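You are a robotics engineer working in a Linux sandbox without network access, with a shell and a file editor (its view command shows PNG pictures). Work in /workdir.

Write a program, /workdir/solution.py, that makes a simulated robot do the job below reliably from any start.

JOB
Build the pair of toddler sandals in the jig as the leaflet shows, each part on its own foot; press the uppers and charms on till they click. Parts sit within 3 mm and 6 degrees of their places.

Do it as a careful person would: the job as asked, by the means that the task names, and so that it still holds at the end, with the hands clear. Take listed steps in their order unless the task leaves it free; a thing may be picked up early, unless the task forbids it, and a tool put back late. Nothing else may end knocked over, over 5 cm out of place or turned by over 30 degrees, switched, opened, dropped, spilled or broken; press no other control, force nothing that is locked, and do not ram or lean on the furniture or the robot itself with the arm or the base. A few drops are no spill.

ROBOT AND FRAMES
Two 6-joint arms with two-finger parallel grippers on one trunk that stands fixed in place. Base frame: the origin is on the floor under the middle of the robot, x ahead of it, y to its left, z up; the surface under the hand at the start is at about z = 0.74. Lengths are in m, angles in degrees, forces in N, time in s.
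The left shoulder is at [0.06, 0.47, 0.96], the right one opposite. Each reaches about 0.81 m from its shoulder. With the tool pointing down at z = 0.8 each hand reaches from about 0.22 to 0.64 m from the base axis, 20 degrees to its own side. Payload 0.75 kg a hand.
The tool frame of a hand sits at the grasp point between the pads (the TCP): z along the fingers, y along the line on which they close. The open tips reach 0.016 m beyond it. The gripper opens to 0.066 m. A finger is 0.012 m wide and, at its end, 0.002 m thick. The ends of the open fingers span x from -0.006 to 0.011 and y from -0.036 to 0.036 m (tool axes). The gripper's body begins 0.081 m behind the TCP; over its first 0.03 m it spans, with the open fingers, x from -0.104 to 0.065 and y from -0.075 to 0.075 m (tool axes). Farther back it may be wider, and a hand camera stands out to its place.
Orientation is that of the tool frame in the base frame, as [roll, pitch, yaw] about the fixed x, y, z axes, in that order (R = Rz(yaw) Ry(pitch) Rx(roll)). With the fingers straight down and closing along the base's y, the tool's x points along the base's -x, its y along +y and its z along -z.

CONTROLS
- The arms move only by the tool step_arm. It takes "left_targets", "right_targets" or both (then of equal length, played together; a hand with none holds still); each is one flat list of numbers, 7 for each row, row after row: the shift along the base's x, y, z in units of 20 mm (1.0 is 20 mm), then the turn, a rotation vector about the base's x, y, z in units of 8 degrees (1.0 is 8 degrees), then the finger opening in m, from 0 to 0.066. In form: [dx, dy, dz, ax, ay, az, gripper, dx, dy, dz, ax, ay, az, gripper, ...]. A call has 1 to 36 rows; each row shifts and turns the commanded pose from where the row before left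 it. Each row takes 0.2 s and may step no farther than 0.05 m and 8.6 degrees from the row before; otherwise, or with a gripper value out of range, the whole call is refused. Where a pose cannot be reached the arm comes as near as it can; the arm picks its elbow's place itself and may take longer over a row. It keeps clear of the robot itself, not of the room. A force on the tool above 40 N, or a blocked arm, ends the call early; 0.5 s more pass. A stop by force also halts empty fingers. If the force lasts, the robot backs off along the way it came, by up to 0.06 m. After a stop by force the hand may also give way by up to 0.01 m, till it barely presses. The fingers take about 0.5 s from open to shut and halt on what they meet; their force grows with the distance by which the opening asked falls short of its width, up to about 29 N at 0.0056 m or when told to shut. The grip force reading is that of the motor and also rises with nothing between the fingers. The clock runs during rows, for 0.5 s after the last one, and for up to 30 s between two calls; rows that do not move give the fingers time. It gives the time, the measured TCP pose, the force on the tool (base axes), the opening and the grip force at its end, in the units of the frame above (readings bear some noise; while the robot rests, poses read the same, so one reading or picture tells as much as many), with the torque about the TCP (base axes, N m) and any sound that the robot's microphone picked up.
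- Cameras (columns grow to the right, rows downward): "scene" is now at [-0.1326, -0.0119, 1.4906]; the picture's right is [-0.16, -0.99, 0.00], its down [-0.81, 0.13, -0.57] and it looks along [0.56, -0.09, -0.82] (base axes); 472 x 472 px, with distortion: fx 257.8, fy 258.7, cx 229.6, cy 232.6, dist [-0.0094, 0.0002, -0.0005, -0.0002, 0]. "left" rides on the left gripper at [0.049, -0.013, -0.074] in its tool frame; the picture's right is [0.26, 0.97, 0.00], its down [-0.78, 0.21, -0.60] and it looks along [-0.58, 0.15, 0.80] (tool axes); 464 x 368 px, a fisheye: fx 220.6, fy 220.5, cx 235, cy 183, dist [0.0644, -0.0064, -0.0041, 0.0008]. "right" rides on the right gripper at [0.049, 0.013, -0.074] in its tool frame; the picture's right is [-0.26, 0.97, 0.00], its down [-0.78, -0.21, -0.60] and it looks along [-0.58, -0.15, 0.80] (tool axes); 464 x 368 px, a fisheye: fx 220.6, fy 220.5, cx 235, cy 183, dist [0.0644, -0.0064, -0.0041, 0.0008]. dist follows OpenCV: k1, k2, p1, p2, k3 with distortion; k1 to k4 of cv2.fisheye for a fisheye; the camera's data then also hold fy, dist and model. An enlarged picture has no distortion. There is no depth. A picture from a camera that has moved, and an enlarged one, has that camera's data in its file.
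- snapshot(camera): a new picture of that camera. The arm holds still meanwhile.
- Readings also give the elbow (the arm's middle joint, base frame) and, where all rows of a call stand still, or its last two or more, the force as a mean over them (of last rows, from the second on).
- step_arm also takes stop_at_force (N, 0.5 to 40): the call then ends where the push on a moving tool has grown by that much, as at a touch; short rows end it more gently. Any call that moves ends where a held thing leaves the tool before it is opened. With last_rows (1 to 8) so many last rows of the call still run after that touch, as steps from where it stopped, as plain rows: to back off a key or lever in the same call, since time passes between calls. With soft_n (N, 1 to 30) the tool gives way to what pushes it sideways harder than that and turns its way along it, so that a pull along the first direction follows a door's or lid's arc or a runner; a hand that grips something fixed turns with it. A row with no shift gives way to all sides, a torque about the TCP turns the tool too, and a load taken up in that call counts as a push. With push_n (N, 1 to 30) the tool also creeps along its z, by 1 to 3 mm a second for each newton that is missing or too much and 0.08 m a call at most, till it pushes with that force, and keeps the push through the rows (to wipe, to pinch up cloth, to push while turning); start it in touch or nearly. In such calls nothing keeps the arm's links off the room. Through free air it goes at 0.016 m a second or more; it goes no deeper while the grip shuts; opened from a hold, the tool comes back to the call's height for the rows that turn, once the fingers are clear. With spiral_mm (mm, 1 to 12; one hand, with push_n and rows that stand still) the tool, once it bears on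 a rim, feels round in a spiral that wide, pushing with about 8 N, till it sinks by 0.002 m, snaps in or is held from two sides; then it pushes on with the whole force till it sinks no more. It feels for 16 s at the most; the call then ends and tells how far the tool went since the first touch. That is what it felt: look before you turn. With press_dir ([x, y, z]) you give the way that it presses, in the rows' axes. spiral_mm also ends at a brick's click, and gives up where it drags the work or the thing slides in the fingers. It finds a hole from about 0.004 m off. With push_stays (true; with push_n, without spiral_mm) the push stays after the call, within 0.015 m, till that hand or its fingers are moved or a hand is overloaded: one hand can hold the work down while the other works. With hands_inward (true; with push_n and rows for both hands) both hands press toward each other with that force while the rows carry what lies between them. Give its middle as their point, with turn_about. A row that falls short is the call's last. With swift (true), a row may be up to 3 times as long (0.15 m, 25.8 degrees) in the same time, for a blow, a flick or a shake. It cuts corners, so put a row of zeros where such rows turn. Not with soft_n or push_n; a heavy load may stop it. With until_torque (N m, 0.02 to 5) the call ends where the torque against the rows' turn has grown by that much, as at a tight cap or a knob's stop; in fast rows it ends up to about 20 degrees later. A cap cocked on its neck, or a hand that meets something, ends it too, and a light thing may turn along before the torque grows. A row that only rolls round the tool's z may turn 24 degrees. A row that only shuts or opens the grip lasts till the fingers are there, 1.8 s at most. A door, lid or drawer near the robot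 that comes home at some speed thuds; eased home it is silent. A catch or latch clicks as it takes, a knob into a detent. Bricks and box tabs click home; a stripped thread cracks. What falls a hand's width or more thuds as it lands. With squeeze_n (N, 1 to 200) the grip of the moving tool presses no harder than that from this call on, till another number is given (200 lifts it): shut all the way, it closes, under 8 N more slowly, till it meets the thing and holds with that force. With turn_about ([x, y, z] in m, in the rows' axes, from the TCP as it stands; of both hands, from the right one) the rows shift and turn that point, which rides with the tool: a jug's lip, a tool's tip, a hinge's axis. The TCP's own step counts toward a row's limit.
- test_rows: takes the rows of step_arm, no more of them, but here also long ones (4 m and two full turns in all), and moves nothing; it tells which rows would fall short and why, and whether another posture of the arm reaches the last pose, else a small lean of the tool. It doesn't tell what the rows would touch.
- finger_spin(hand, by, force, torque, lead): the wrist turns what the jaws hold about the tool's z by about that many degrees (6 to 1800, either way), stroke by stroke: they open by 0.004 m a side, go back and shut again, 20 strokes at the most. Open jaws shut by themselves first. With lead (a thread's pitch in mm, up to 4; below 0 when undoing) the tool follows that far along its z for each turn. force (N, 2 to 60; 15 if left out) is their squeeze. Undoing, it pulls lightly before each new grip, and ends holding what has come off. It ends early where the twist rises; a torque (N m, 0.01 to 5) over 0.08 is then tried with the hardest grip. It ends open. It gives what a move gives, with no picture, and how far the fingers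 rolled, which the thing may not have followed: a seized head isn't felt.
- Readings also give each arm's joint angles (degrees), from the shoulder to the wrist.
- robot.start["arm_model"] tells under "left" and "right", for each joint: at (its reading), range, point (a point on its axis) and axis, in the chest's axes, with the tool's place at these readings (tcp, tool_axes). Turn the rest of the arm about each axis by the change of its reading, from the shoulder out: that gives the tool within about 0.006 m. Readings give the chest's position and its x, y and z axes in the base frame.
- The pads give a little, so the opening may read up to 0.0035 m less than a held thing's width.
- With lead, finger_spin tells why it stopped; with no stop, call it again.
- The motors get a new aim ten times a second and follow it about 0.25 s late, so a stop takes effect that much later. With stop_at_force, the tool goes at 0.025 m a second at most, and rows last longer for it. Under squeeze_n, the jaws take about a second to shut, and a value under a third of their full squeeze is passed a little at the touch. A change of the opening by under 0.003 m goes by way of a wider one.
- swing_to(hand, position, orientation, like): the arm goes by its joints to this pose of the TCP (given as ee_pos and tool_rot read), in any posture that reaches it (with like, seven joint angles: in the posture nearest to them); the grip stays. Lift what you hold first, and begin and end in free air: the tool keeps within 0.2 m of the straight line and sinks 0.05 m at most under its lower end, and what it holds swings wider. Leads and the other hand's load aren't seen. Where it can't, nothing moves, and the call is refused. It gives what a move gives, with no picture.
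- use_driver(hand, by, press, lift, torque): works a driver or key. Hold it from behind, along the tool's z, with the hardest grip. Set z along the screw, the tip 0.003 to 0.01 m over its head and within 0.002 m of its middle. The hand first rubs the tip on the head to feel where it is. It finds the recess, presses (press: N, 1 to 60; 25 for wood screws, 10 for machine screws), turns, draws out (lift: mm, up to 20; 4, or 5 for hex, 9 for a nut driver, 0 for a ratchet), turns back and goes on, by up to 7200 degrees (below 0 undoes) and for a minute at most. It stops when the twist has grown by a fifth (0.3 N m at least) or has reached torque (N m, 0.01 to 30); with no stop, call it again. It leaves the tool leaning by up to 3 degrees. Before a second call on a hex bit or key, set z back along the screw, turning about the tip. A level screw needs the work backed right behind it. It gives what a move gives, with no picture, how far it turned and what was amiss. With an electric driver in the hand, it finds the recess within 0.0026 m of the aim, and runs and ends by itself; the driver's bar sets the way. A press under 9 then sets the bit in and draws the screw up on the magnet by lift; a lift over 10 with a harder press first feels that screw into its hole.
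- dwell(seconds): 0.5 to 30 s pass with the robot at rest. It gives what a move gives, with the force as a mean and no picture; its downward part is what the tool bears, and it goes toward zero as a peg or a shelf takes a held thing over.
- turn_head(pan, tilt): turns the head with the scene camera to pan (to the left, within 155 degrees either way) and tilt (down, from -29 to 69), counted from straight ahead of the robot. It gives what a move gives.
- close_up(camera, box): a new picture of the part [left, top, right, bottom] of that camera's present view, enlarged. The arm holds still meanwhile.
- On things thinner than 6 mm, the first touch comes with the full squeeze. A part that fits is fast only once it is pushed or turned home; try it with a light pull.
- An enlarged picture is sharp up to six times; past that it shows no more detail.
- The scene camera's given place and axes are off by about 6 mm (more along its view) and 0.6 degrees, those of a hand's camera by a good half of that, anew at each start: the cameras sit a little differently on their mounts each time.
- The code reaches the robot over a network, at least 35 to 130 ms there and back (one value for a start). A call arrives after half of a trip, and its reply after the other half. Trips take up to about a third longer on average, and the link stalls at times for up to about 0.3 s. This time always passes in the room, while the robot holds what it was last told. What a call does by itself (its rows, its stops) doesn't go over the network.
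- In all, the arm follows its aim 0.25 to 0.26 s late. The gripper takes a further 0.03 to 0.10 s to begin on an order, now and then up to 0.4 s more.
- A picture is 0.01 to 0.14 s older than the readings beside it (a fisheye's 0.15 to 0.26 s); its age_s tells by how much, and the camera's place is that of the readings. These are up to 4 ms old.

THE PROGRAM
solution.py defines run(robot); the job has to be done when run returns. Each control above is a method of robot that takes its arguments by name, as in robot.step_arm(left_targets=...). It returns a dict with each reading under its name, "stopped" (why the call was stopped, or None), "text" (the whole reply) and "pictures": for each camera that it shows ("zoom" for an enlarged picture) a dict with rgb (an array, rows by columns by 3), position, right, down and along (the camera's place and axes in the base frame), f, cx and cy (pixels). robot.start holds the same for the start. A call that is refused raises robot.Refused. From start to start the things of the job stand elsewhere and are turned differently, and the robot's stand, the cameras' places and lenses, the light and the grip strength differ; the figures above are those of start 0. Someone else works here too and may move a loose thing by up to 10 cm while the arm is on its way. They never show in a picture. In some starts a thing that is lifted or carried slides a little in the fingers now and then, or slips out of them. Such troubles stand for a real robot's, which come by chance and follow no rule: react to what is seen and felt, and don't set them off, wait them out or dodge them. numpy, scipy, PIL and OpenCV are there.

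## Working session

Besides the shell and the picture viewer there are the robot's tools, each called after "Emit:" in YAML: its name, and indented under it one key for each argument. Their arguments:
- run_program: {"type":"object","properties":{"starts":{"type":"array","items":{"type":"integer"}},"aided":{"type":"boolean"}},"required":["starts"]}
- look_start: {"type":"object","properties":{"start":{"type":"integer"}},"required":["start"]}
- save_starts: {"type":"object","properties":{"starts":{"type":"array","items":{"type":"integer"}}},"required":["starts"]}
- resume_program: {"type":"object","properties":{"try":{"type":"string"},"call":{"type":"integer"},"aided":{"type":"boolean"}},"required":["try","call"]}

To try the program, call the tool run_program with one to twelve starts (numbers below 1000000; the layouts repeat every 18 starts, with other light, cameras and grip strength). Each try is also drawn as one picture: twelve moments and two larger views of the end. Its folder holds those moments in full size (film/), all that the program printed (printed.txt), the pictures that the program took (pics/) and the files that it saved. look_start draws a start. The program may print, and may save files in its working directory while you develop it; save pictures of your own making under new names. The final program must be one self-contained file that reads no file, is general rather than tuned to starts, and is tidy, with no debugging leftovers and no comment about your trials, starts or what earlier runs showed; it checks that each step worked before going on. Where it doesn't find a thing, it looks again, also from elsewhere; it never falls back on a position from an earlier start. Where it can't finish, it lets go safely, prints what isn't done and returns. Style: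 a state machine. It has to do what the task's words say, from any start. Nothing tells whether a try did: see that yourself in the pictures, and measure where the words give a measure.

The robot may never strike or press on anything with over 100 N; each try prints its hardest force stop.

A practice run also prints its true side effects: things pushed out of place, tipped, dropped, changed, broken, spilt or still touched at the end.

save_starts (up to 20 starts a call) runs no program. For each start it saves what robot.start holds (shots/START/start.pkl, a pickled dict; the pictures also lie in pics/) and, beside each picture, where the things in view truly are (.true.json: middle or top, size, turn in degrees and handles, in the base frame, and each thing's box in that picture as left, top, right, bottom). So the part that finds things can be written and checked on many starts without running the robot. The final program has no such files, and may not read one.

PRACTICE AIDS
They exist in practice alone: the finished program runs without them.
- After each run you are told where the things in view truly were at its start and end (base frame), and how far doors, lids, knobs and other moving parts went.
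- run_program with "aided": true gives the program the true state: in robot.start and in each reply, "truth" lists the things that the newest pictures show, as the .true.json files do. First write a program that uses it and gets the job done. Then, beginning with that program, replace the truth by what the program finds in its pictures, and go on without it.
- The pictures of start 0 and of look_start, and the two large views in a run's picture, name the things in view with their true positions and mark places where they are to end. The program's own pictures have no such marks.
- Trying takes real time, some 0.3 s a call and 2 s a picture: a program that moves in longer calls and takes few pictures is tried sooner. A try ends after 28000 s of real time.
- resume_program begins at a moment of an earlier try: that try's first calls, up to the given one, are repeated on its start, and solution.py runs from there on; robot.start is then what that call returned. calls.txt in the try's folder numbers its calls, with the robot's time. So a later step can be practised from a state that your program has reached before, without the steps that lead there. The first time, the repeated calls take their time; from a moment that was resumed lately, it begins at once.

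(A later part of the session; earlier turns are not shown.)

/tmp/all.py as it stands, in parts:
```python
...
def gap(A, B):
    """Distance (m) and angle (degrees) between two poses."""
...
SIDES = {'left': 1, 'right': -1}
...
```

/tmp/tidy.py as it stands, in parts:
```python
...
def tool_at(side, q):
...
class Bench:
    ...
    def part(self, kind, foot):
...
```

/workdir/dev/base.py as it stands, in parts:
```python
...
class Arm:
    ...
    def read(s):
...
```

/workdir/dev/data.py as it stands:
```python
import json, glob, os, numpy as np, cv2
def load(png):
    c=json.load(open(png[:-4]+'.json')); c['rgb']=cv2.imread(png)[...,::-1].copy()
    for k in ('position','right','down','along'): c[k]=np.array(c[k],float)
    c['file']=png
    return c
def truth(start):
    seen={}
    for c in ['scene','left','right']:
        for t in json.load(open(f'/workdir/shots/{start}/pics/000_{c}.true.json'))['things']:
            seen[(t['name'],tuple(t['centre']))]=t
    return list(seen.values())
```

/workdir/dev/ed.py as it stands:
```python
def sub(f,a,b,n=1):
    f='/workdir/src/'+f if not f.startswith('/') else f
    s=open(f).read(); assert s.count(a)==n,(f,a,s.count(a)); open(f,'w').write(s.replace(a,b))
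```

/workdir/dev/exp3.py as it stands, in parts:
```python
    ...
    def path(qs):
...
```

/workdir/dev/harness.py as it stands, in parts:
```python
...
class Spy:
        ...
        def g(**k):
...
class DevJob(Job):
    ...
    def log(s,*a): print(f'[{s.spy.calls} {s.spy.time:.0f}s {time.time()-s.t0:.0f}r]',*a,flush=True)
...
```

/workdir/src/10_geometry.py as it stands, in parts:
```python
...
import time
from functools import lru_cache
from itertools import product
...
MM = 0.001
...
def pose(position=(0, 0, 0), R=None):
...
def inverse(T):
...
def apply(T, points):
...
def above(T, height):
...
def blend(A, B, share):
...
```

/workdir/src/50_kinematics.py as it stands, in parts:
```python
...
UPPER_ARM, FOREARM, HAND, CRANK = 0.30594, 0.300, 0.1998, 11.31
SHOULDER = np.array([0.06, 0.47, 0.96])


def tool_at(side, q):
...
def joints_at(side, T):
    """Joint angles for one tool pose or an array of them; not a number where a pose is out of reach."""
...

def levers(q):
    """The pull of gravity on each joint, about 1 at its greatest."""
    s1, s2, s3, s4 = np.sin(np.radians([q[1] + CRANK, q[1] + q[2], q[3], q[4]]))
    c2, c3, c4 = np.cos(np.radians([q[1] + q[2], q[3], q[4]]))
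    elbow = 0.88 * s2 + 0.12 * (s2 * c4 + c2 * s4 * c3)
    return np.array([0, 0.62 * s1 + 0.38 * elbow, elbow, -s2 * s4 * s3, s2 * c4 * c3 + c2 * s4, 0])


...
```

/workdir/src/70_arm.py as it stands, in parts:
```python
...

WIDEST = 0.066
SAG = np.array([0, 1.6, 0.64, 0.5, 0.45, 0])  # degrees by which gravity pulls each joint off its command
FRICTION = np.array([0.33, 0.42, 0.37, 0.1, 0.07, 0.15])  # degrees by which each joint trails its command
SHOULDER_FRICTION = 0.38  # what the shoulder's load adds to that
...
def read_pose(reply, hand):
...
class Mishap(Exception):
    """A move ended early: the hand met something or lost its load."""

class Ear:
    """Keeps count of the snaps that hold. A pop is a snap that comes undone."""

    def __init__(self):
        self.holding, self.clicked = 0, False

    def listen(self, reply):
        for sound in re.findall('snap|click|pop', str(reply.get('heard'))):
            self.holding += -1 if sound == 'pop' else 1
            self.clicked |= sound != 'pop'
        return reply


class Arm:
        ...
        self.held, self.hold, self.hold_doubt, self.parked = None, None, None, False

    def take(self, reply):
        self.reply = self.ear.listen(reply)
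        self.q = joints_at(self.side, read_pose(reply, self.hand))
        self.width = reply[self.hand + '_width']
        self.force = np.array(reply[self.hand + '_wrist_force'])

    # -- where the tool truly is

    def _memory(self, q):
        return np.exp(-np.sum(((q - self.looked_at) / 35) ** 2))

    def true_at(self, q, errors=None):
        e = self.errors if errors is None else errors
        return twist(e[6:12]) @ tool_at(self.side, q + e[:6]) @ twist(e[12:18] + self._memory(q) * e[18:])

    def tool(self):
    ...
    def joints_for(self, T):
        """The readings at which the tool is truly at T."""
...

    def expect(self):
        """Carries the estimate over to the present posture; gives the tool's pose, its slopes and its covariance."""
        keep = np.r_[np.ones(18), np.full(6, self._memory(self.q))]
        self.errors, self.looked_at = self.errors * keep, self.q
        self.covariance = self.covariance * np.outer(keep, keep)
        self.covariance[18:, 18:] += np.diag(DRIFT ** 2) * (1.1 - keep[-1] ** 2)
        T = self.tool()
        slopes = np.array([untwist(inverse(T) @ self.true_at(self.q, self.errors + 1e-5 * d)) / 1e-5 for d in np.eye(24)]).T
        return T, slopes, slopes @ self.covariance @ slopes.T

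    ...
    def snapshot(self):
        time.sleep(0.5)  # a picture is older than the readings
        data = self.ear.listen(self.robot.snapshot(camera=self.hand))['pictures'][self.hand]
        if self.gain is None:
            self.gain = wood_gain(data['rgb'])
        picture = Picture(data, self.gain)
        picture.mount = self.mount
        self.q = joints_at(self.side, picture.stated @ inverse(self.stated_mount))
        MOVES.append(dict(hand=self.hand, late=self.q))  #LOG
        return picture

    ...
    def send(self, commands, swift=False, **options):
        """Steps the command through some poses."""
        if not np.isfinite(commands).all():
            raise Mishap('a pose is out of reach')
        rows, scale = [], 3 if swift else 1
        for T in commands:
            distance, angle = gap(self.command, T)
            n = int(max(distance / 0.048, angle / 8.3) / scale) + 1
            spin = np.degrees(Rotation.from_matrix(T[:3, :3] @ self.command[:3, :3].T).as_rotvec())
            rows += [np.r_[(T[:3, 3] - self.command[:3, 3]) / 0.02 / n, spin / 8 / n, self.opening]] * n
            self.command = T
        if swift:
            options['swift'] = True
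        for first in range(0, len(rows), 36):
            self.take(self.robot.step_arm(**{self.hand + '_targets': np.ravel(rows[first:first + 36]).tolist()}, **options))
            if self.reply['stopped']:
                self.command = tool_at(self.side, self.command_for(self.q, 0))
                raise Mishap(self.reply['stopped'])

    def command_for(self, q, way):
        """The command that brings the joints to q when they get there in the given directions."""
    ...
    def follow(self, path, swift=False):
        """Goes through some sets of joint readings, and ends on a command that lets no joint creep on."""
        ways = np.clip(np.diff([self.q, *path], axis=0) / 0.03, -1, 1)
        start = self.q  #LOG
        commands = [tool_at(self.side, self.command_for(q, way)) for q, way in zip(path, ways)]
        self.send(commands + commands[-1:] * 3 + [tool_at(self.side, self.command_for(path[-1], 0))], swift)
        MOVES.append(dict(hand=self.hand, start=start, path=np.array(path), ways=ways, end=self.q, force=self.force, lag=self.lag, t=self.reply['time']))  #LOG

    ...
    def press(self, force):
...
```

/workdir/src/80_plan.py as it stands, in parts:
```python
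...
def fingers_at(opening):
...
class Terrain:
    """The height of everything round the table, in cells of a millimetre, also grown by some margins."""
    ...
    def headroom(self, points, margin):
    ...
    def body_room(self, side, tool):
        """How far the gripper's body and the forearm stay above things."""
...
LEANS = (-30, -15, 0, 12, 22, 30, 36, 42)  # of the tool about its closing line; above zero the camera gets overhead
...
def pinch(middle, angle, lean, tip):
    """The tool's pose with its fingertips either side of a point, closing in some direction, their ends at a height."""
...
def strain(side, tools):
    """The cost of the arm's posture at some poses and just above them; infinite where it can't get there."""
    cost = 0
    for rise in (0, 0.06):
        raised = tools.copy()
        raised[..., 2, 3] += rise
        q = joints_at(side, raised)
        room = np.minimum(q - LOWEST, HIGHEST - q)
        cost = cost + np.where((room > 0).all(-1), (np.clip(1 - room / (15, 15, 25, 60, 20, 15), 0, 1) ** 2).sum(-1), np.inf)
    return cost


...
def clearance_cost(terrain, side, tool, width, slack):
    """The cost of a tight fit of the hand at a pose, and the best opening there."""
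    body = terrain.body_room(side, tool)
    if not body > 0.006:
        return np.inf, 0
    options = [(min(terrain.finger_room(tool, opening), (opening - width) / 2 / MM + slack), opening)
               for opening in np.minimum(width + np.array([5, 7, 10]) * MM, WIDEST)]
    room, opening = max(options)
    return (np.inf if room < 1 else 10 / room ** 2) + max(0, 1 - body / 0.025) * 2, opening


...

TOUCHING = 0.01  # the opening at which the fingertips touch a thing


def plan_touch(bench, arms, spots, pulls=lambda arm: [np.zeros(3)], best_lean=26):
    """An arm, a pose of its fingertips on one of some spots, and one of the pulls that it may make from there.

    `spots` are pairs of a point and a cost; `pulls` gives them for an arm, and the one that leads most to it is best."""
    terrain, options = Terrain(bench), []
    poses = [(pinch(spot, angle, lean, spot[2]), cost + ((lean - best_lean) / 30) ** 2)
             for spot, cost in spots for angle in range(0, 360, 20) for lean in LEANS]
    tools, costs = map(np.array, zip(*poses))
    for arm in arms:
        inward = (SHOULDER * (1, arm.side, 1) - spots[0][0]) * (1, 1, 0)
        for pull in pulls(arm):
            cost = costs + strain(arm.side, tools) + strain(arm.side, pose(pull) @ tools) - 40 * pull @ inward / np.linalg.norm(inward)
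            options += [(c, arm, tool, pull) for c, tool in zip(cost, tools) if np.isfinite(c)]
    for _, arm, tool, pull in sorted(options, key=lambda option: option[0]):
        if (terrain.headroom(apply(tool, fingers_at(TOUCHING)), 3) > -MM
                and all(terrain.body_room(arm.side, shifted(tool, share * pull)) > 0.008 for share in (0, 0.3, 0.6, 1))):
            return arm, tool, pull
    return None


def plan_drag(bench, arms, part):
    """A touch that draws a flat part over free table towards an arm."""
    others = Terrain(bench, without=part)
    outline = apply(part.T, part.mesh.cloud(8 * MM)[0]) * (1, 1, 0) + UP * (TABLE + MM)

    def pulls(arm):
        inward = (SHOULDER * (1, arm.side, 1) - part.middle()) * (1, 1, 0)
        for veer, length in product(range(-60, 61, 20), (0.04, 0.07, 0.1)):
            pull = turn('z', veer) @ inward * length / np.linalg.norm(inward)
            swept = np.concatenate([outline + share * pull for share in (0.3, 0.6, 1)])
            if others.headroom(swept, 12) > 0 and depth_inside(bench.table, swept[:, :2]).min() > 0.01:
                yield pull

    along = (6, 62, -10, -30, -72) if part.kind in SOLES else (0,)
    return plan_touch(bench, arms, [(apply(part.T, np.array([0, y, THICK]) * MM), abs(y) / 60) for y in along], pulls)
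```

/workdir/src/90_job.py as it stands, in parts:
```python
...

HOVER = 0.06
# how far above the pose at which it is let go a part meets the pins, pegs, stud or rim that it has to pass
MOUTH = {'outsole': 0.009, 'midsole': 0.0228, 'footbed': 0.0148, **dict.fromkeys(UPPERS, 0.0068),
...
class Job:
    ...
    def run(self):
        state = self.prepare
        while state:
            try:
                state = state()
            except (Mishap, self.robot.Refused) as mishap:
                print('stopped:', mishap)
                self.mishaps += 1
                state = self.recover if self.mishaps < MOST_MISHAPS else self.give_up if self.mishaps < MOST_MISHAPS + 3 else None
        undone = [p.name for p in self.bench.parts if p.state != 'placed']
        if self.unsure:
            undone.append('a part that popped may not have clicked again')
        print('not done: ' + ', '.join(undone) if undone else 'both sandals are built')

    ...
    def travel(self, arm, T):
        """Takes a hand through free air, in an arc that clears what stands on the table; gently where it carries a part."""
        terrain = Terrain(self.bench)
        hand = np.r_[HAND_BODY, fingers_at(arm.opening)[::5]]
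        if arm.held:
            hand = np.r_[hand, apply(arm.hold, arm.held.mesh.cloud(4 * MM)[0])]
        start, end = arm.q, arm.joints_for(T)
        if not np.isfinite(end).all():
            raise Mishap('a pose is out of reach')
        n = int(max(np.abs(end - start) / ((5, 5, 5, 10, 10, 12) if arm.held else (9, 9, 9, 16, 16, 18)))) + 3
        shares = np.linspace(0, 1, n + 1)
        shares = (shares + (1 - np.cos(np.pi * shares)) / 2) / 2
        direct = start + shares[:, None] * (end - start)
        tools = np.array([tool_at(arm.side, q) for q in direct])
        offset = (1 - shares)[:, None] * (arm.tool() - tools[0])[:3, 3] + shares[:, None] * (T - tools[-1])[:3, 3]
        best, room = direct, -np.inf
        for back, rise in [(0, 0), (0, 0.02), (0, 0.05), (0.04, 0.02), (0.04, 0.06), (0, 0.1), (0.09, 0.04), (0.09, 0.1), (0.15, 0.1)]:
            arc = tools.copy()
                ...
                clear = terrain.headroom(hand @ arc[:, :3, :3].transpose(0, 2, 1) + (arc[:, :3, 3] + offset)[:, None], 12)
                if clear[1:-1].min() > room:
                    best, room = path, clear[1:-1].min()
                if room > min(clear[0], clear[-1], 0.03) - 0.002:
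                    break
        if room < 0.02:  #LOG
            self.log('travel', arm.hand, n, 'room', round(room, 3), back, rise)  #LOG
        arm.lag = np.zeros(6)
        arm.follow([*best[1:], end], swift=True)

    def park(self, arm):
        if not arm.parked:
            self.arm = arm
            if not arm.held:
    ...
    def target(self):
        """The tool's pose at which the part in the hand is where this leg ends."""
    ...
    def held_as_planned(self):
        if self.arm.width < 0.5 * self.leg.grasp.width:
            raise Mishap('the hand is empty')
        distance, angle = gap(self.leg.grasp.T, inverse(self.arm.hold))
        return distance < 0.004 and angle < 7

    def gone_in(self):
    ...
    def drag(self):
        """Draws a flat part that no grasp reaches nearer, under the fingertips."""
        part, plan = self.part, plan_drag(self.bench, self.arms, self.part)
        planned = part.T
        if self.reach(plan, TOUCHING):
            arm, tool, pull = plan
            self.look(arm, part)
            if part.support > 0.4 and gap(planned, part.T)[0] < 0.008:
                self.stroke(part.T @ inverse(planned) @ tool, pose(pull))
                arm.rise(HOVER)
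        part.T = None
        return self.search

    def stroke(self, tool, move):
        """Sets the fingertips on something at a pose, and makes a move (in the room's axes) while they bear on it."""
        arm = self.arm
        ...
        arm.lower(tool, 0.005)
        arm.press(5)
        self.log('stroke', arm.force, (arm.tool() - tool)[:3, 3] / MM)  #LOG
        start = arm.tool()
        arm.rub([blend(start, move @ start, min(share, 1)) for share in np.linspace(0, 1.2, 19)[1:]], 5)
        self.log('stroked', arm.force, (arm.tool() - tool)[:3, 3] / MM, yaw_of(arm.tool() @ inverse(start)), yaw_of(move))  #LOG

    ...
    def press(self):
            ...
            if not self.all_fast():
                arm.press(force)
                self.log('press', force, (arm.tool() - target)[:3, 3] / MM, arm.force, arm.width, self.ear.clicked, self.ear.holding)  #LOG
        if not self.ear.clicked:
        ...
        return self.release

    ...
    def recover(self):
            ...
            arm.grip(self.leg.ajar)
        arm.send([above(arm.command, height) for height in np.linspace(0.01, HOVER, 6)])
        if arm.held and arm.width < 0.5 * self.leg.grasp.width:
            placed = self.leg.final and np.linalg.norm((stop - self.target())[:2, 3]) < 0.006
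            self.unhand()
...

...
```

```bash
cd /workdir; grep -n "NEW KEYS\|STOP\|travel" runs/025_start1[2-5]/log.txt | cut -c1-400 | head -40; python3 - <<'E'
import pickle,numpy as np
np.set_printoptions(precision=1,suppress=True,linewidth=220)
M=pickle.load(open('runs/025_start12/moves.pkl','rb'))
for m in M:
    if 'path' in m and 200<m['t']<505 and m['hand']=='left': print(round(m['t']),len(m['path']),'goal',m['path'][-1],'end',m['end'],'d',m['end']-m['path'][-1])
E
grep -h "NEW KEYS" runs/02*/log.txt | cut -c1-200 | sed 's/[0-9]\+/N/g' | sort | uniq -c | sort -rn | head -20
```

```text
runs/025_start12/log.txt:188:NEW KEYS {'left hand out of reach, approached as far as the arm can': 'row 3 (row 3: joint 6 at its end (1 is at the shoulder); short by 0.009 m and 3.0 degrees)'}
runs/025_start12/log.txt:271:[328 575s 837r] travel left 3 room -inf 0.15 0.1
runs/025_start12/log.txt:284:[352 633s 918r] travel left 13 room -inf 0.15 0.1
runs/025_start13/log.txt:363:NEW KEYS {'heard': 'snap'}
runs/025_start13/log.txt:508:[670 1348s 2117r] travel right 10 room 0.017 0 0.02
runs/025_start14/log.txt:390:NEW KEYS {'heard': 'snap'}
runs/025_start14/log.txt:538:[720 1440s 2184r] travel right 12 room 0.011 0 0
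runs/025_start15/log.txt:316:NEW KEYS {'stopped in row 5 (right hand)': 'the held thing left the tool; the commanded pose is now the measured one'}
runs/025_start15/log.txt:317:   [414] STOP stopped in row 5 (right hand): the held thing left the tool; the commanded pose is now the measured one
208 14 goal [ 58.8  52.   56.5 -12.4  91.9 -28.4] end [ 59.   51.4  57.1 -12.4  91.7 -28.6] d [ 0.2 -0.6  0.6 -0.  -0.2 -0.1]
212 6 goal [ 58.8  56.4  57.3 -12.2  86.7 -27.7] end [ 58.8  56.4  57.2 -12.2  86.8 -27.8] d [ 0.  -0.  -0.1 -0.   0.1 -0.1]
214 3 goal [ 58.8  57.7  57.2 -12.2  85.6 -27.5] end [ 58.9  57.5  57.2 -12.3  85.8 -27.4] d [ 0.  -0.2 -0.  -0.   0.2  0. ]
218 5 goal [ 58.8  51.7  56.4 -12.2  92.  -28.7] end [ 58.8  51.8  56.4 -12.2  92.1 -28.6] d [-0.   0.1  0.1 -0.   0.1  0.1]
222 12 goal [  47.6   57.5   41.7  -19.3   67.9 -126.2] end [  47.7   57.6   41.3  -19.3   68.3 -125.9] d [ 0.1  0.1 -0.4  0.1  0.5  0.3]
226 4 goal [  47.6   60.1   43.1  -19.4   64.5 -124.5] end [  47.7   60.    43.   -19.5   64.4 -124.5] d [ 0.1 -0.  -0.1 -0.1 -0.1 -0.1]
230 2 goal [  47.7   60.1   43.4  -19.6   64.1 -124.2] end [  47.6   60.4   43.1  -19.5   64.3 -124.4] d [-0.   0.2 -0.3  0.1  0.2 -0.2]
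232 4 goal [  47.7   60.8   43.6  -19.8   63.3 -123.9] end [  47.8   60.3   43.5  -20.    63.5 -123.9] d [ 0.1 -0.5 -0.2 -0.2  0.2 -0. ]
236 2 goal [  47.7   60.4   44.4  -19.8   62.9 -123.7] end [  47.7   60.3   44.2  -19.7   63.  -123.8] d [ 0.  -0.1 -0.2  0.2  0.2 -0.1]
238 3 goal [  47.7   60.8   44.5  -19.9   62.4 -123.6] end [  47.7   60.7   44.6  -19.9   62.3 -123.6] d [-0.  -0.1  0.1 -0.  -0.1 -0. ]
240 3 goal [  47.7   61.4   44.6  -20.    61.8 -123.3] end [  47.7   61.1   44.8  -20.1   62.  -123.4] d [-0.  -0.3  0.2 -0.   0.1 -0.1]
242 3 goal [  47.7   62.    44.6  -20.1   61.2 -123.1] end [  47.7   61.2   44.8  -20.4   61.3 -123.2] d [ 0.  -0.7  0.3 -0.2  0.  -0.1]
248 6 goal [  47.7   56.9   42.9  -19.3   67.8 -125.5] end [  47.7   57.2   42.7  -19.3   68.1 -125.5] d [-0.   0.3 -0.2 -0.   0.2  0. ]
255 9 goal [  27.5   35.9   87.7  -19.8   40.  -135.6] end [  27.6   36.5   87.3  -20.1   39.9 -135.1] d [ 0.1  0.5 -0.4 -0.2 -0.1  0.5]
258 5 goal [  27.4   41.2   88.7  -22.9   33.8 -132.1] end [  27.4   41.1   88.8  -23.    34.  -132. ] d [ 0.  -0.1  0.1 -0.2  0.2  0.2]
261 3 goal [  27.4   42.7   88.7  -23.8   32.4 -131. ] end [  27.5   42.7   88.8  -24.3   32.3 -130.5] d [ 0.   0.1  0.1 -0.5 -0.1  0.5]
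265 6 goal [  27.4   35.7   88.3  -20.6   39.4 -135.2] end [  27.4   35.8   88.5  -20.5   39.8 -135.1] d [-0.   0.1  0.1  0.1  0.4  0.1]
269 12 goal [ 58.9  52.   56.7 -13.6  91.3 -32.1] end [ 59.   51.2  57.4 -13.5  91.2 -32.4] d [ 0.  -0.7  0.7  0.  -0.1 -0.3]
272 6 goal [ 58.8  57.5  56.3 -13.2  86.4 -31.8] end [ 58.9  57.2  56.9 -13.   86.2 -31.6] d [ 0.1 -0.3  0.6  0.2 -0.2  0.2]
274 4 goal [ 58.9  58.4  56.2 -13.2  85.7 -31.6] end [ 59.   58.3  56.1 -13.3  85.8 -31.5] d [ 0.1 -0.  -0.1 -0.1  0.1  0.1]
278 6 goal [ 58.9  52.6  55.4 -13.3  92.2 -32.9] end [ 58.9  52.7  55.5 -13.3  91.8 -32.7] d [-0.   0.1  0.1  0.  -0.3  0.2]
284 14 goal [-36.  -20.7 113.3  -1.7  88.7 -37. ] end [-35.9 -20.5 112.9  -1.8  88.6 -36.7] d [ 0.1  0.2 -0.4 -0.1 -0.1  0.3]
377 15 goal [ 66.7  50.9  62.3 -28.   90.1 -47.4] end [ 66.9  50.   62.9 -27.9  90.  -47.2] d [ 0.2 -0.9  0.6  0.1 -0.1  0.3]
381 6 goal [ 66.7  55.9  62.1 -27.9  85.7 -45.2] end [ 66.7  55.7  62.4 -28.   85.7 -45.1] d [ 0.  -0.2  0.3 -0.   0.   0. ]
384 3 goal [ 66.8  57.3  61.9 -28.1  84.6 -44.9] end [ 66.8  57.1  62.1 -28.1  84.8 -44.7] d [-0.  -0.2  0.2 -0.   0.2  0.2]
386 2 goal [ 66.8  57.3  61.9 -28.1  84.6 -44.9] end [ 66.7  57.1  62.1 -28.   84.6 -44.9] d [-0.  -0.2  0.2  0.1 -0.  -0.1]
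390 6 goal [ 66.7  50.6  62.4 -27.9  90.1 -47.7] end [ 66.7  50.9  62.3 -27.9  89.9 -47.4] d [-0.   0.3 -0.2 -0.  -0.2  0.3]
394 13 goal [  41.    53.3   52.9  -10.1   41.6 -165.3] end [  41.    52.7   53.4  -10.1   41.7 -165. ] d [-0.  -0.6  0.6  0.   0.1  0.3]
399 6 goal [  41.4   57.9   54.5  -13.4   35.5 -160.7] end [  41.4   57.8   54.6  -13.5   35.8 -160.5] d [ 0.  -0.2  0.  -0.1  0.3  0.2]
404 2 goal [  41.3   58.3   54.2  -13.1   35.5 -161. ] end [  41.3   57.9   54.5  -13.4   35.5 -160.5] d [ 0.  -0.4  0.3 -0.4 -0.   0.5]
405 2 goal [  41.3   58.3   54.2  -13.1   35.5 -161. ] end [  41.3   58.4   54.2  -13.4   35.1 -160.9] d [ 0.   0.2  0.  -0.4 -0.4  0.1]
407 2 goal [  41.3   58.3   54.2  -13.1   35.5 -161. ] end [  41.3   58.3   54.4  -12.9   35.2 -160.9] d [ 0.  -0.   0.2  0.1 -0.3  0.1]
409 2 goal [  41.3   58.6   54.1  -13.2   35.2 -160.9] end [  41.3   58.6   54.4  -13.2   35.3 -160.6] d [ 0.  -0.   0.2 -0.1  0.1  0.3]
418 2 goal [  41.3   59.    54.1  -13.3   34.9 -160.8] end [  41.2   58.9   54.2  -13.2   34.9 -161.1] d [-0.  -0.1  0.1  0.  -0.  -0.3]
420 2 goal [  41.3   58.8   54.1  -13.2   35.1 -160.9] end [  41.3   58.8   54.1  -13.2   35.4 -160.7] d [ 0.   0.   0.  -0.   0.3  0.2]
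425 4 goal [ 38.1  58.5  54.8   5.4  34.1 168.4] end [  40.    58.3   55.5   -5.4   33.  -174.9] d [   1.9   -0.2    0.7  -10.7   -1.2 -343.2]
429 5 goal [  39.9   52.5   54.8   -5.1   38.9 -175.6] end [  41.4   52.7   54.5  -14.    40.4 -161.4] d [ 1.5  0.2 -0.3 -8.9  1.5 14.2]
436 12 goal [-36.3 -20.9 113.3  -1.7  88.8 -37.2] end [-39.5 -18.5 110.9   2.   91.8 -34.5] d [-3.2  2.4 -2.4  3.7  3.   2.7]
500 10 goal [ 15.   24.9 110.2  39.6  43.4  79.6] end [ 15.8  21.9 114.   42.4  37.1  83.3] d [ 0.7 -2.9  3.8  2.8 -6.3  3.7]
504 6 goal [ 15.2  31.5 111.1  46.3  37.6  71.9] end [ 15.8  29.4 115.6  52.2  31.2  72.9] d [ 0.7 -2.1  4.5  5.8 -6.4  1. ]
     13 NEW KEYS {'heard': 'snap'}
      3 NEW KEYS {'stopped in row N (right hand)': 'the held thing left the tool; the commanded pose is now the measured one'}
      3 NEW KEYS {'stopped in row N (right hand)': 'the force on the tool passed its limit at N N (the readings are from after the stop); the commanded'}
      2 NEW KEYS {'stops so far': 'N, the hardest at N N', 'stopped in row N (right hand)': 'the force on the tool passed its limit at N N (the readings are from after the stop); the commanded'}
      2 NEW KEYS {'stopped in row N (right hand)': 'the force on the tool passed its limit at N N (the readings are from after the stop); the commanded', 'stops so far': 'N, the hardest at N N'}
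      1 NEW KEYS {'stopped in row N (left hand)': 'the held thing left the tool; the commanded pose is now the measured one'}
      1 NEW KEYS {'left hand out of reach, approached as far as the arm can': 'row N (row N: joint N at its end (N is at the shoulder); short by N.N m and N.N degrees)'}
```

```bash
cd /workdir; sed -n 298,345p runs/025_start15/log.txt | cut -c1-250; ls runs/025_start15/scouts | head -3; cat dev/lib.py | head -70
```

```text
[389 759s 1083r] CHOOSE right heel cushion [('right', 22, 0.7, [0.32, -0.29], 25), ('right', 22, 0.7, [0.45, -0.22], 25)]
      trace 0.22002506402718028 0.78493726
[392 763s 1090r] look#66 right blur 1.6 d [-0.18 -0.11  0.05 -0.04 -0.02 -0.03] Ljig:0.96/96 Rmids:0.45/11 Ltoe :0.97/35 Lheel:0.91/97 Rhear:0.95/19
      focus 1.00/172 moved [-0.    0.06 -0.    0.    0.    0.05] true-est [ 2.59  8.81 -0.05] yaw 0.4 tilt 0
      trace 0.23948096843744768 0.7770974
[395 767s 1097r] look#67 right blur 1.7 d [-0.09 -0.3   0.27 -0.1   0.03 -0.14] Ljig:0.58/52 Ltoe :0.83/12 Lheel:0.95/84 Rhear:0.90/21
      focus 0.99/182 moved [ 0.13  0.27 -0.    0.    0.    0.27] true-est [ 2.78  9.04 -0.05] yaw 0.2 tilt 0
      settle [1.36 1.26 2.39 1.77]
[399 776s 1104r] at grasp [-0.98 -1.17 -0.89  0.21  0.24  0.26] [-0.1 -0.7 -0.3]
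[400 777s 1105r] gripped 0.0235 0.0247 28.8
      trace 0.2948821995705364 0.6742584
[404 785s 1121r] look#68 right blur 2.5 d [ 0.88  0.55  0.23  0.27 -0.29  0.03] Ljig:0.79/377 Louts:0.61/46 Routs:0.87/31 Lmids:0.98/84 Rmids:0.92/306 Lball:0.74/19 Rfoot:0.95/141 Rhear:1.00/13
      held 0.94/150 moved [ 0.82  1.09  0.01 -0.02 -0.    1.57] true-est [ 2.75  9.04 -0.  ] yaw 0.0 tilt 0
      trace 0.3025038823460862 0.6854122
[407 790s 1132r] look#69 right blur 1.3 d [-0.81 -0.46 -0.29 -0.04  0.18  0.07] Ljig:0.65/315 Louts:0.60/55 Routs:0.76/68 Lmids:1.00/87 Rmids:0.82/394 Lball:0.83/23 Rfoot:0.70/171
      held 0.97/151 moved [-0.01 -0.08  0.01 -0.   -0.   -0.4 ] true-est [ 3.18  8.07 -0.27] yaw -0.2 tilt 0
      settle [1.43 2.95 1.57 0.24]
[413 810s 1155r] wiggled [0.85 1.76 0.63] [ 3.3  3.  -0.1] False
NEW KEYS {'stopped in row 5 (right hand)': 'the held thing left the tool; the commanded pose is now the measured one'}
   [414] STOP stopped in row 5 (right hand): the held thing left the tool; the commanded pose is now the measured one
stopped: stopped in row 5 (right hand): the held thing left the tool; the commanded pose is now the measured one
      refresh left footbed 0.97 146 [ 0.2 -0.3]
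      refresh right footbed 0.89 160 [ 0. -0.]
      refresh left toe cap 0.9 91 [ 0.7 -0.7]
      refresh right toe cap 0.9 165 [0.5 0.8]
      refresh left heel cup 0.94 111 [ 0.5 -0.3]
      refresh right heel cup 0.87 124 [-0.3  1.2]
      refresh left strap 0.77 130 [-0.3  0.7]
      refresh right strap 0.86 138 [ 0.5 -0.9]
      refresh left clover 1.0 31 [-0.   0.3]
      refresh left star 0.95 22 [0.1 0.1]
      refresh right flower 0.97 33 [0.2 0.1]
      refresh right heart 0.96 24 [ 0.  -0.4]
[421 818s 1169r] SEARCH missing ['right heel cushion']
[421 818s 1169r] SCOUT right heel cushion [ 0.47 -0.23  0.74] 3
[423 824s 1176r] look#70 right blur 2.5 d [-0.9  -0.53 -0.62 -0.2   0.25  0.09] Ljig:0.84/264 Louts:0.25/28 Routs:0.68/19 Lmids:0.95/96 Rmids:0.97/179 Rball:0.82/17 Lheel:0.67/15 Rfoot:0.91/94 Lheel:0.71/34 Rhear:0.93/14
[424 824s 1179r] scouted [ 0.45 -0.23  0.74] (np.float64(0.27), 0.0, np.False_, 0, array([ 0.45, -0.23,  0.77])) true-est [ 2.39  8.6  -7.87] yaw 18.0 tilt 0
[424 824s 1179r] SCOUT right heel cushion [ 0.47 -0.23  0.74] 2
[426 828s 1185r] look#71 right blur 1.3 d [ 0.05 -0.08  0.11 -0.    0.06 -0.02] Ljig:0.80/259 Louts:0.24/25 Routs:0.68/22 Lmids:0.92/104 Rmids:0.97/185 Rball:0.83/18 Lheel:0.61/18 Rfoot:0.86/94 Lheel:0.69/36 Rhear:1.00/14
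[427 828s 1188r] scouted [ 0.45 -0.23  0.74] (np.float64(0.27), 0.0, np.False_, 0, array([ 0.45, -0.23,  0.77])) true-est [ 2.18  8.66 -7.87] yaw 18.0 tilt 0
[427 828s 1188r] SCOUT right heel cushion [ 0.46 -0.22  0.78] 1
[429 833s 1194r] look#72 right blur 1.2 d [-0.03  0.1  -0.06 -0.06  0.   -0.04] Ljig:0.83/276 Louts:0.21/29 Routs:0.71/21 Lmids:0.95/116 Rmids:0.99/153 Rball:0.77/13 Lheel:0.84/19 Rfoot:0.82/91 Lheel:0.72/47 Rhear:1.00/14
[430 833s 1199r] scouted [ 0.45 -0.23  0.74] (np.float64(0.27), 0.0, np.False_, 0, array([ 0.45, -0.23,  0.77])) true-est [ 2.59  8.02 -7.87] yaw 18.0 tilt 0
      refresh left footbed 0.96 146 [ 0.3 -0.3]
      refresh right footbed 0.89 160 [ 0.5 -0.3]
      refresh left toe cap 0.91 89 [ 0.6 -0.7]
      refresh right toe cap 0.89 162 [0.5 0.7]
      refresh left heel cup 0.93 111 [ 0.1 -0.7]
001.pkl
002.pkl
003.pkl
import glob, json, pickle, sys, time
def _src(upto):
    txt=''.join(open(f).read() for f in sorted(glob.glob('/workdir/src/[0-9]*.py')) if int(f.split('/')[-1][:2])<=upto)
    return txt.replace('#PARAMS',"S = {k: np.array(v, float) for k, v in json.load(open('/workdir/src/params.json')).items()}")
exec(compile(_src(99),'/tmp/all.py','exec')); open('/tmp/all.py','w').write(_src(99))
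exec(open('/workdir/dev/data.py').read())
np.set_printoptions(precision=2,suppress=True,linewidth=200)
def overlay(pic,eye,bodies,scale=2,spacing=3,crop=None,found=True):
    im=cv2.resize(pic.raw,None,fx=scale,fy=scale,interpolation=cv2.INTER_CUBIC)
    e=Edges(pic,eye,bodies,spacing)
    if len(e.owner):
        e.locate(eye,bodies); e.search(2.5); m=e.misses()
        for p,w,d in zip(e.pixel,e.weight,m):
            c=(0,255,0) if (w>0.15 and abs(d)<1.2) else (255,0,255)
            cv2.circle(im,tuple(int(round(v*8)) for v in (p+0.5)*scale-0.5),6,c,-1,cv2.LINE_AA,3)
        if crop:
            sel=e.pixel if crop is True else e.pixel[e.owner==crop-1]
            c=(sel.min(0)+sel.max(0))/2; h=np.ptp(sel,axis=0).max()/2+10
            a=np.maximum((c-h)*scale,0).astype(int); b=((c+h)*scale).astype(int); im=im[a[1]:b[1],a[0]:b[0]]
    return im
def sheet(ims,out,cols=3,size=500,labels=None):
    rows=(len(ims)+cols-1)//cols; hh=min(size,max(int(size*im.shape[0]/im.shape[1]) for im in ims)); W=np.zeros((rows*hh,cols*size,3),np.uint8)
    for k,im in enumerate(ims):
        s=min(size/im.shape[1],hh/im.shape[0]); im=cv2.resize(im,None,fx=s,fy=s,interpolation=cv2.INTER_AREA if s<1 else cv2.INTER_CUBIC)[:hh,:size].copy()
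        if labels: cv2.putText(im,str(labels[k]),(3,14),0,0.45,(255,0,0),1,cv2.LINE_AA)
        W[(k//cols)*hh:(k//cols)*hh+im.shape[0],(k%cols)*size:(k%cols)*size+im.shape[1]]=im
    cv2.imwrite(out,W[...,::-1])
TNAME={'outsole':'outsole','midsole':'midsole','footbed':'footbed','toe cap':'toe cap','instep strap':'strap','heel cup':'heel cup'}
_M={}
def mesh_of(kind,foot='L',fresh=False):
    if fresh or (kind,foot) not in _M: _M[kind,foot]=build(kind,foot)
    return _M[kind,foot]
def kind_of(name):
    if name.endswith('cushion'): return name,'L'
    if name.endswith('charm'): return name.split()[0],'L'
    return TNAME[name.split(' ',1)[1]],name[0].upper()
def true_pose(t):
    k=kind_of(t['name']); m=mesh_of(*k)
    T=flat(t['centre'][0],t['centre'][1],0.74,t['yaw'])
    return k,T@pose((-m.middle[0],-m.middle[1],0))
def build(kind,foot): return fingers_mesh(foot) if kind=='fingers' else mesh_for.__wrapped__(kind,foot)
def rpy(r): return Rotation.from_euler('xyz',r,degrees=True).as_matrix()
```

```bash
cd /workdir; python3 - <<'E'
exec(open('dev/lib.py').read())
R=[]
for f in sorted(glob.glob('runs/02[045]*/moves.pkl')):
    if '025_start12' in f: continue
    for m in pickle.load(open(f,'rb')):
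        if 'path' in m and np.abs(m['path'][-1]-m['start']).max()>12:
            s=SIDES[m['hand']]; g=gap(tool_at(s,m['end']),tool_at(s,m['path'][-1])); R.append((g[0]*1e3,g[1]))
R=np.array(R); print(len(R),np.percentile(R,[50,90,99,100],axis=0))
Q=np.array([m['path'][-1] for f in glob.glob('runs/02[045]*/moves.pkl') if '025_start12' not in f for m in pickle.load(open(f,'rb')) if 'path' in m]); print(Q.min(0),Q.max(0))
E
grep -n "strain(\|clearance_cost(\|plan_touch(\|LOWEST\|HIGHEST" src/* dev/t_plan.py dev/harness.py | cut -c1-170
```

```text
1339 [[ 3.3   0.4 ]
 [ 5.69  0.69]
 [ 8.45  0.9 ]
 [12.17  1.14]]
[ -42.46  -23.45   34.68 -124.24   10.47 -169.64] [ 70.86  68.58 143.92  83.03 106.91 171.69]
src/80_plan.py:78:LOWEST = np.array([-168, -90, 27, -150, 14, -170])
src/80_plan.py:79:HIGHEST = np.array([168, 67, 150, 150, 118, 170])
src/80_plan.py:148:def strain(side, tools):
src/80_plan.py:155:        room = np.minimum(q - LOWEST, HIGHEST - q)
src/80_plan.py:171:def clearance_cost(terrain, side, tool, width, slack):
src/80_plan.py:226:                cost[rows] = strain(side, places @ tools[rows])
src/80_plan.py:235:        extra, self.openings[hold, place] = clearance_cost(self.terrain, arm.side, self.places[place] @ grasp.T, grasp.width,
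src/80_plan.py:306:            if np.isfinite(strain(arm.side, tool)) and not grasp.fouls(mesh):
src/80_plan.py:307:                cost, wide = clearance_cost(terrain, arm.side, tool, width, 0)
src/80_plan.py:319:    cost = strain(arm.side, goals @ grasp.T) + np.minimum(strain(arm.side, befores @ grasp.T), 5)
src/80_plan.py:321:        extra, ajar = clearance_cost(terrain, arm.side, goals[k] @ grasp.T, grasp.width, 0)
src/80_plan.py:334:def plan_touch(bench, arms, spots, pulls=lambda arm: [np.zeros(3)], best_lean=26):
src/80_plan.py:345:            cost = costs + strain(arm.side, tools) + strain(arm.side, pose(pull) @ tools) - 40 * pull @ inward / np.linalg.norm(inward)
src/80_plan.py:368:    return plan_touch(bench, arms, [(apply(part.T, np.array([0, y, THICK]) * MM), abs(y) / 60) for y in along], pulls)
src/90_job.py:143:            if ((path > LOWEST - 4) & (path < HIGHEST + 2.5)).all():
src/90_job.py:180:        return self.reach(plan_touch(self.bench, self.arms, spots), WIDEST)
src/90_job.py:553:        plan = plan_touch(self.bench, self.arms, [(apply(inverse(self.nudge) @ part.T, UP * THICK * MM), 0)], best_lean=0)
dev/t_plan.py:15:                    if not np.isfinite(strain(a.side,T@g.T)): continue
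dev/t_plan.py:18:                        n[1]+=1; n[2]+=bool(np.isfinite(clearance_cost(ter,a.side,T@g.T,g.width,2*(name=='dst'))[0]))
```

```bash
cd /workdir; cp -r src dev/src_bak6; python3 - <<'E'
exec(open('dev/ed.py').read())
sub('50_kinematics.py','''SHOULDER = np.array([0.06, 0.47, 0.96])
''','''SHOULDER = np.array([0.06, 0.47, 0.96])
JOINT_ENDS = np.array([(-175, -104, 15, -175, 3, -175), (175, 71, 178, 175, 126, 175)])
''')
sub('50_kinematics.py','''def levers(q):''','''def leeway(q):
    """How far the joint that is nearest to one of its ends stays from it."""
    return np.minimum(q - JOINT_ENDS[0], JOINT_ENDS[1] - q).min()


def levers(q):''')
sub('70_arm.py','''class Ear:''','''class OutOfReach(Mishap):
    """A move asks for a pose that the arm can't take."""


class Ear:''')
sub('70_arm.py','''        self.q = joints_at(self.side, read_pose(reply, self.hand))
''','''        self.q = np.delete(reply[self.hand + '_joint angles'], 2)
        self.read(read_pose(reply, self.hand))
''')
sub('70_arm.py','''    # -- where the tool truly is
''','''    def read(self, T):
        """Works out the joints' readings from the tool's, which are finer."""
        q = joints_at(self.side, T)
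        self.q = q if np.isfinite(q).all() else self.q

    # -- where the tool truly is
''')
sub('70_arm.py','''        self.q = joints_at(self.side, picture.stated @ inverse(self.stated_mount))
''','''        self.read(picture.stated @ inverse(self.stated_mount))
''')
sub('70_arm.py','''    def expect(self):''','''    def reaches(self, T):
        """Tells whether the tool can get to a pose and rise from it."""
        return all(leeway(self.joints_for(above(T, height))) > 2.5 for height in (0, HOVER))

    def expect(self):''')
sub('70_arm.py','''WIDEST = 0.066
''','''WIDEST = 0.066
HOVER = 0.06  # the height from which a hand comes straight down to a thing
''')
sub('90_job.py','''HOVER = 0.06
''','')
sub('70_arm.py','''            raise Mishap('a pose is out of reach')
        rows''','''            raise OutOfReach('a pose is out of reach')
        rows''')
sub('70_arm.py','''            if self.reply['stopped']:
                self.command = tool_at(self.side, self.command_for(self.q, 0))
                raise Mishap(self.reply['stopped'])
''','''            short = any('out of reach' in key for key in self.reply)
            if self.reply['stopped'] or short:  # the robot has then changed its command
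                self.command = tool_at(self.side, self.command_for(self.q, 0))
                raise Mishap(self.reply['stopped']) if self.reply['stopped'] else OutOfReach('the arm fell short')
''')
sub('70_arm.py','''        ways = np.clip(np.diff([self.q, *path], axis=0) / 0.03, -1, 1)
''','''        steps = np.diff([self.q, *path], axis=0)
        if not (leeway(path[-1]) > 0.7 and np.abs(steps).max() < 90):
            raise OutOfReach('a joint would pass its end')
        ways = np.clip(steps / 0.03, -1, 1)
''')
sub('90_job.py','''        if not np.isfinite(end).all():
            raise Mishap('a pose is out of reach')
''','''        if not leeway(end) > 0.7:
            raise OutOfReach('a pose is out of reach')
''')
sub('90_job.py','''        arm.follow([*best[1:], end], swift=True)
''','''        arm.follow([*best[1:], end], swift=True)
        distance, angle = gap(arm.tool(), T)
        if distance > 0.025 or angle > 3:
            raise Mishap('the hand has not got where it was sent')
''')
sub('90_job.py','''            except (Mishap, self.robot.Refused) as mishap:
                print('stopped:', mishap)
                self.mishaps += 1
''','''            except (Mishap, self.robot.Refused, ValueError) as mishap:
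                print('stopped:', mishap)
                isinstance(mishap, ValueError) and traceback.print_exc(file=sys.stdout)  #LOG
                if isinstance(mishap, OutOfReach) and self.leg:
                    self.part.shunned.append((self.leg.arm, self.leg.grasp))
                self.mishaps += 1
''')
sub('90_job.py','''        return distance < 0.004 and angle < 7
''','''        return distance < 0.004 and angle < 7 and self.arm.reaches(self.target())
''')
sub('90_job.py','''        arm.send([above(arm.command, height) for height in np.linspace(0.01, HOVER, 6)])
''','''        with suppress(OutOfReach):
            arm.send([above(arm.command, height) for height in np.linspace(0.01, HOVER, 6)])
''')
sub('90_job.py','''(stop - self.target())[:2, 3]) < 0.006''','''(stop - self.target())[:2, 3]) < 0.015''')
sub('10_geometry.py','''from functools''','''from contextlib import suppress
from functools''')
sub('80_plan.py','''def clearance_cost(terrain, side, tool, width, slack):''','''def clearance_cost(terrain, arm, tool, width, slack):''')
sub('80_plan.py','''    body = terrain.body_room(side, tool)
    if not body > 0.006:''','''    body = terrain.body_room(arm.side, tool)
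    if not (body > 0.006 and arm.reaches(tool)):''')
sub('80_plan.py','clearance_cost(self.terrain, arm.side, ','clearance_cost(self.terrain, arm, ')
sub('80_plan.py','clearance_cost(terrain, arm.side, ','clearance_cost(terrain, arm, ',2)
sub('80_plan.py','''    for rise in (0, 0.06):''','''    for rise in (0, HOVER):''')
s=open('src/80_plan.py').read()
i=s.index('TOUCHING = 0.01')
s=s[:i]+'''TOUCHING = 0.01  # the opening at which the fingertips touch a thing


def plan_touch(bench, arms, spots, moves=lambda arm: [np.eye(4)], best_lean=26, opening=TOUCHING):
    """An arm, a pose of its fingertips on one of some spots, and one of the moves that it may make from there.

    `spots` are pairs of a point and a cost; `moves` gives them for an arm, and the one that leads most to it is best."""
    terrain, options, first = Terrain(bench), [], spots[0][0]
    poses = [(pinch(spot, angle, lean, spot[2]), cost + ((lean - best_lean) / 30) ** 2)
             for spot, cost in spots for angle in range(0, 360, 20) for lean in LEANS]
    tools, costs = map(np.array, zip(*poses))
    for arm in arms:
        inward = (SHOULDER * (1, arm.side, 1) - first) * (1, 1, 0)
        for move in moves(arm):
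            gain = (apply(move, first) - first) @ inward / np.linalg.norm(inward)
            cost = costs + strain(arm.side, tools) + strain(arm.side, move @ tools) - 40 * gain
            options += [(c, arm, tool, move) for c, tool in zip(cost, tools) if np.isfinite(c)]
    for _, arm, tool, move in sorted(options, key=lambda option: option[0]):
        way = [blend(tool, move @ tool, share) for share in (0, 0.3, 0.6, 1)]
        if (terrain.headroom(apply(tool, fingers_at(opening)), 3) > -MM
                and all(terrain.body_room(arm.side, T) > 0.008 and arm.reaches(T) for T in way)):
            return arm, tool, move
    return None


'''+s[s.index('def plan_drag'):]
open('src/80_plan.py','w').write(s)
sub('80_plan.py','''                yield pull
''','''                yield pose(pull)
''')
sub('90_job.py','''self.stroke(part.T @ inverse(planned) @ tool, pose(pull))''','''self.stroke(part.T @ inverse(planned) @ tool, pull, 5)''')
sub('90_job.py','''    def stroke(self, tool, move):''','''    def stroke(self, tool, move, force):''')
sub('90_job.py','''        arm.press(5)
        self.log('stroke',''','''        arm.press(force)
        self.log('stroke',''')
sub('90_job.py','''np.linspace(0, 1.2, 19)[1:]], 5)''','''np.linspace(0, 1.2, 19)[1:]], force)''')
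E
cat dev/t_plan.py; grep -n "Mishap('a pose" src/*
```

```text
exec(open('/workdir/dev/lib.py').read())
class A:
    def __init__(s,h): s.hand,s.side=h,SIDES[h]
def bench_of(st):
    L=pickle.load(open(f'/workdir/dev/lay/{st}.pkl','rb')); b=Bench(None); b.table,b.leaflet=L['table'],L['leaflet']
    for p in [b.jig]+b.parts: p.T=L['parts'][p.kind,p.foot]
    return b
def why(b,arms,p):
    ter=Terrain(b,without=p); out=[]
    for name,Ts in (('src',[p.T]),('dst',b.seats(p))):
        n=[0,0,0]
        for a in arms:
            for g in grasps_for(*p.shape):
                for T in Ts:
                    if not np.isfinite(strain(a.side,T@g.T)): continue
                    n[0]+=1
                    if ter.body_room(a.side,T@g.T)>0.006:
                        n[1]+=1; n[2]+=bool(np.isfinite(clearance_cost(ter,a.side,T@g.T,g.width,2*(name=='dst'))[0]))
        out.append(f'{name}{n}')
    return f"{p.name} {np.round(p.T[:2,3],2)} {yaw_of(p.T):.0f} "+' '.join(out)
if __name__=='__main__':
  arms=[A('left'),A('right')]
  for st in map(int,sys.argv[2:]):
    b=bench_of(st); out=[]; t0=time.time(); print('start',st,'jig',b.jig.T[:2,3],round(yaw_of(b.jig.T)))
    for p in b.parts:
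        if p.T is None: p.T=b.seat(p); continue
        leg=Route(b,arms,p).first_leg()
        if leg is None: print('  NONE',st,why(b,arms,p))
        if sys.argv[1]=='v': print('  ',p.name,None if leg is None else (round(leg.total,1),leg.route))
        out.append(f"{p.foot}{''.join(w[0] for w in p.kind.split()) if ' ' in p.kind else p.kind[:4]}:"+('NONE' if leg is None else ''.join(r[0][0] for r in leg.route[::2])+f'{max(r[2] for r in leg.route):.0f}'+'*'*any(r[4]<6 for r in leg.route)))
        p.T=b.seat(p); p.state='placed'
    print('  ',' '.join(out),round(time.time()-t0))
```

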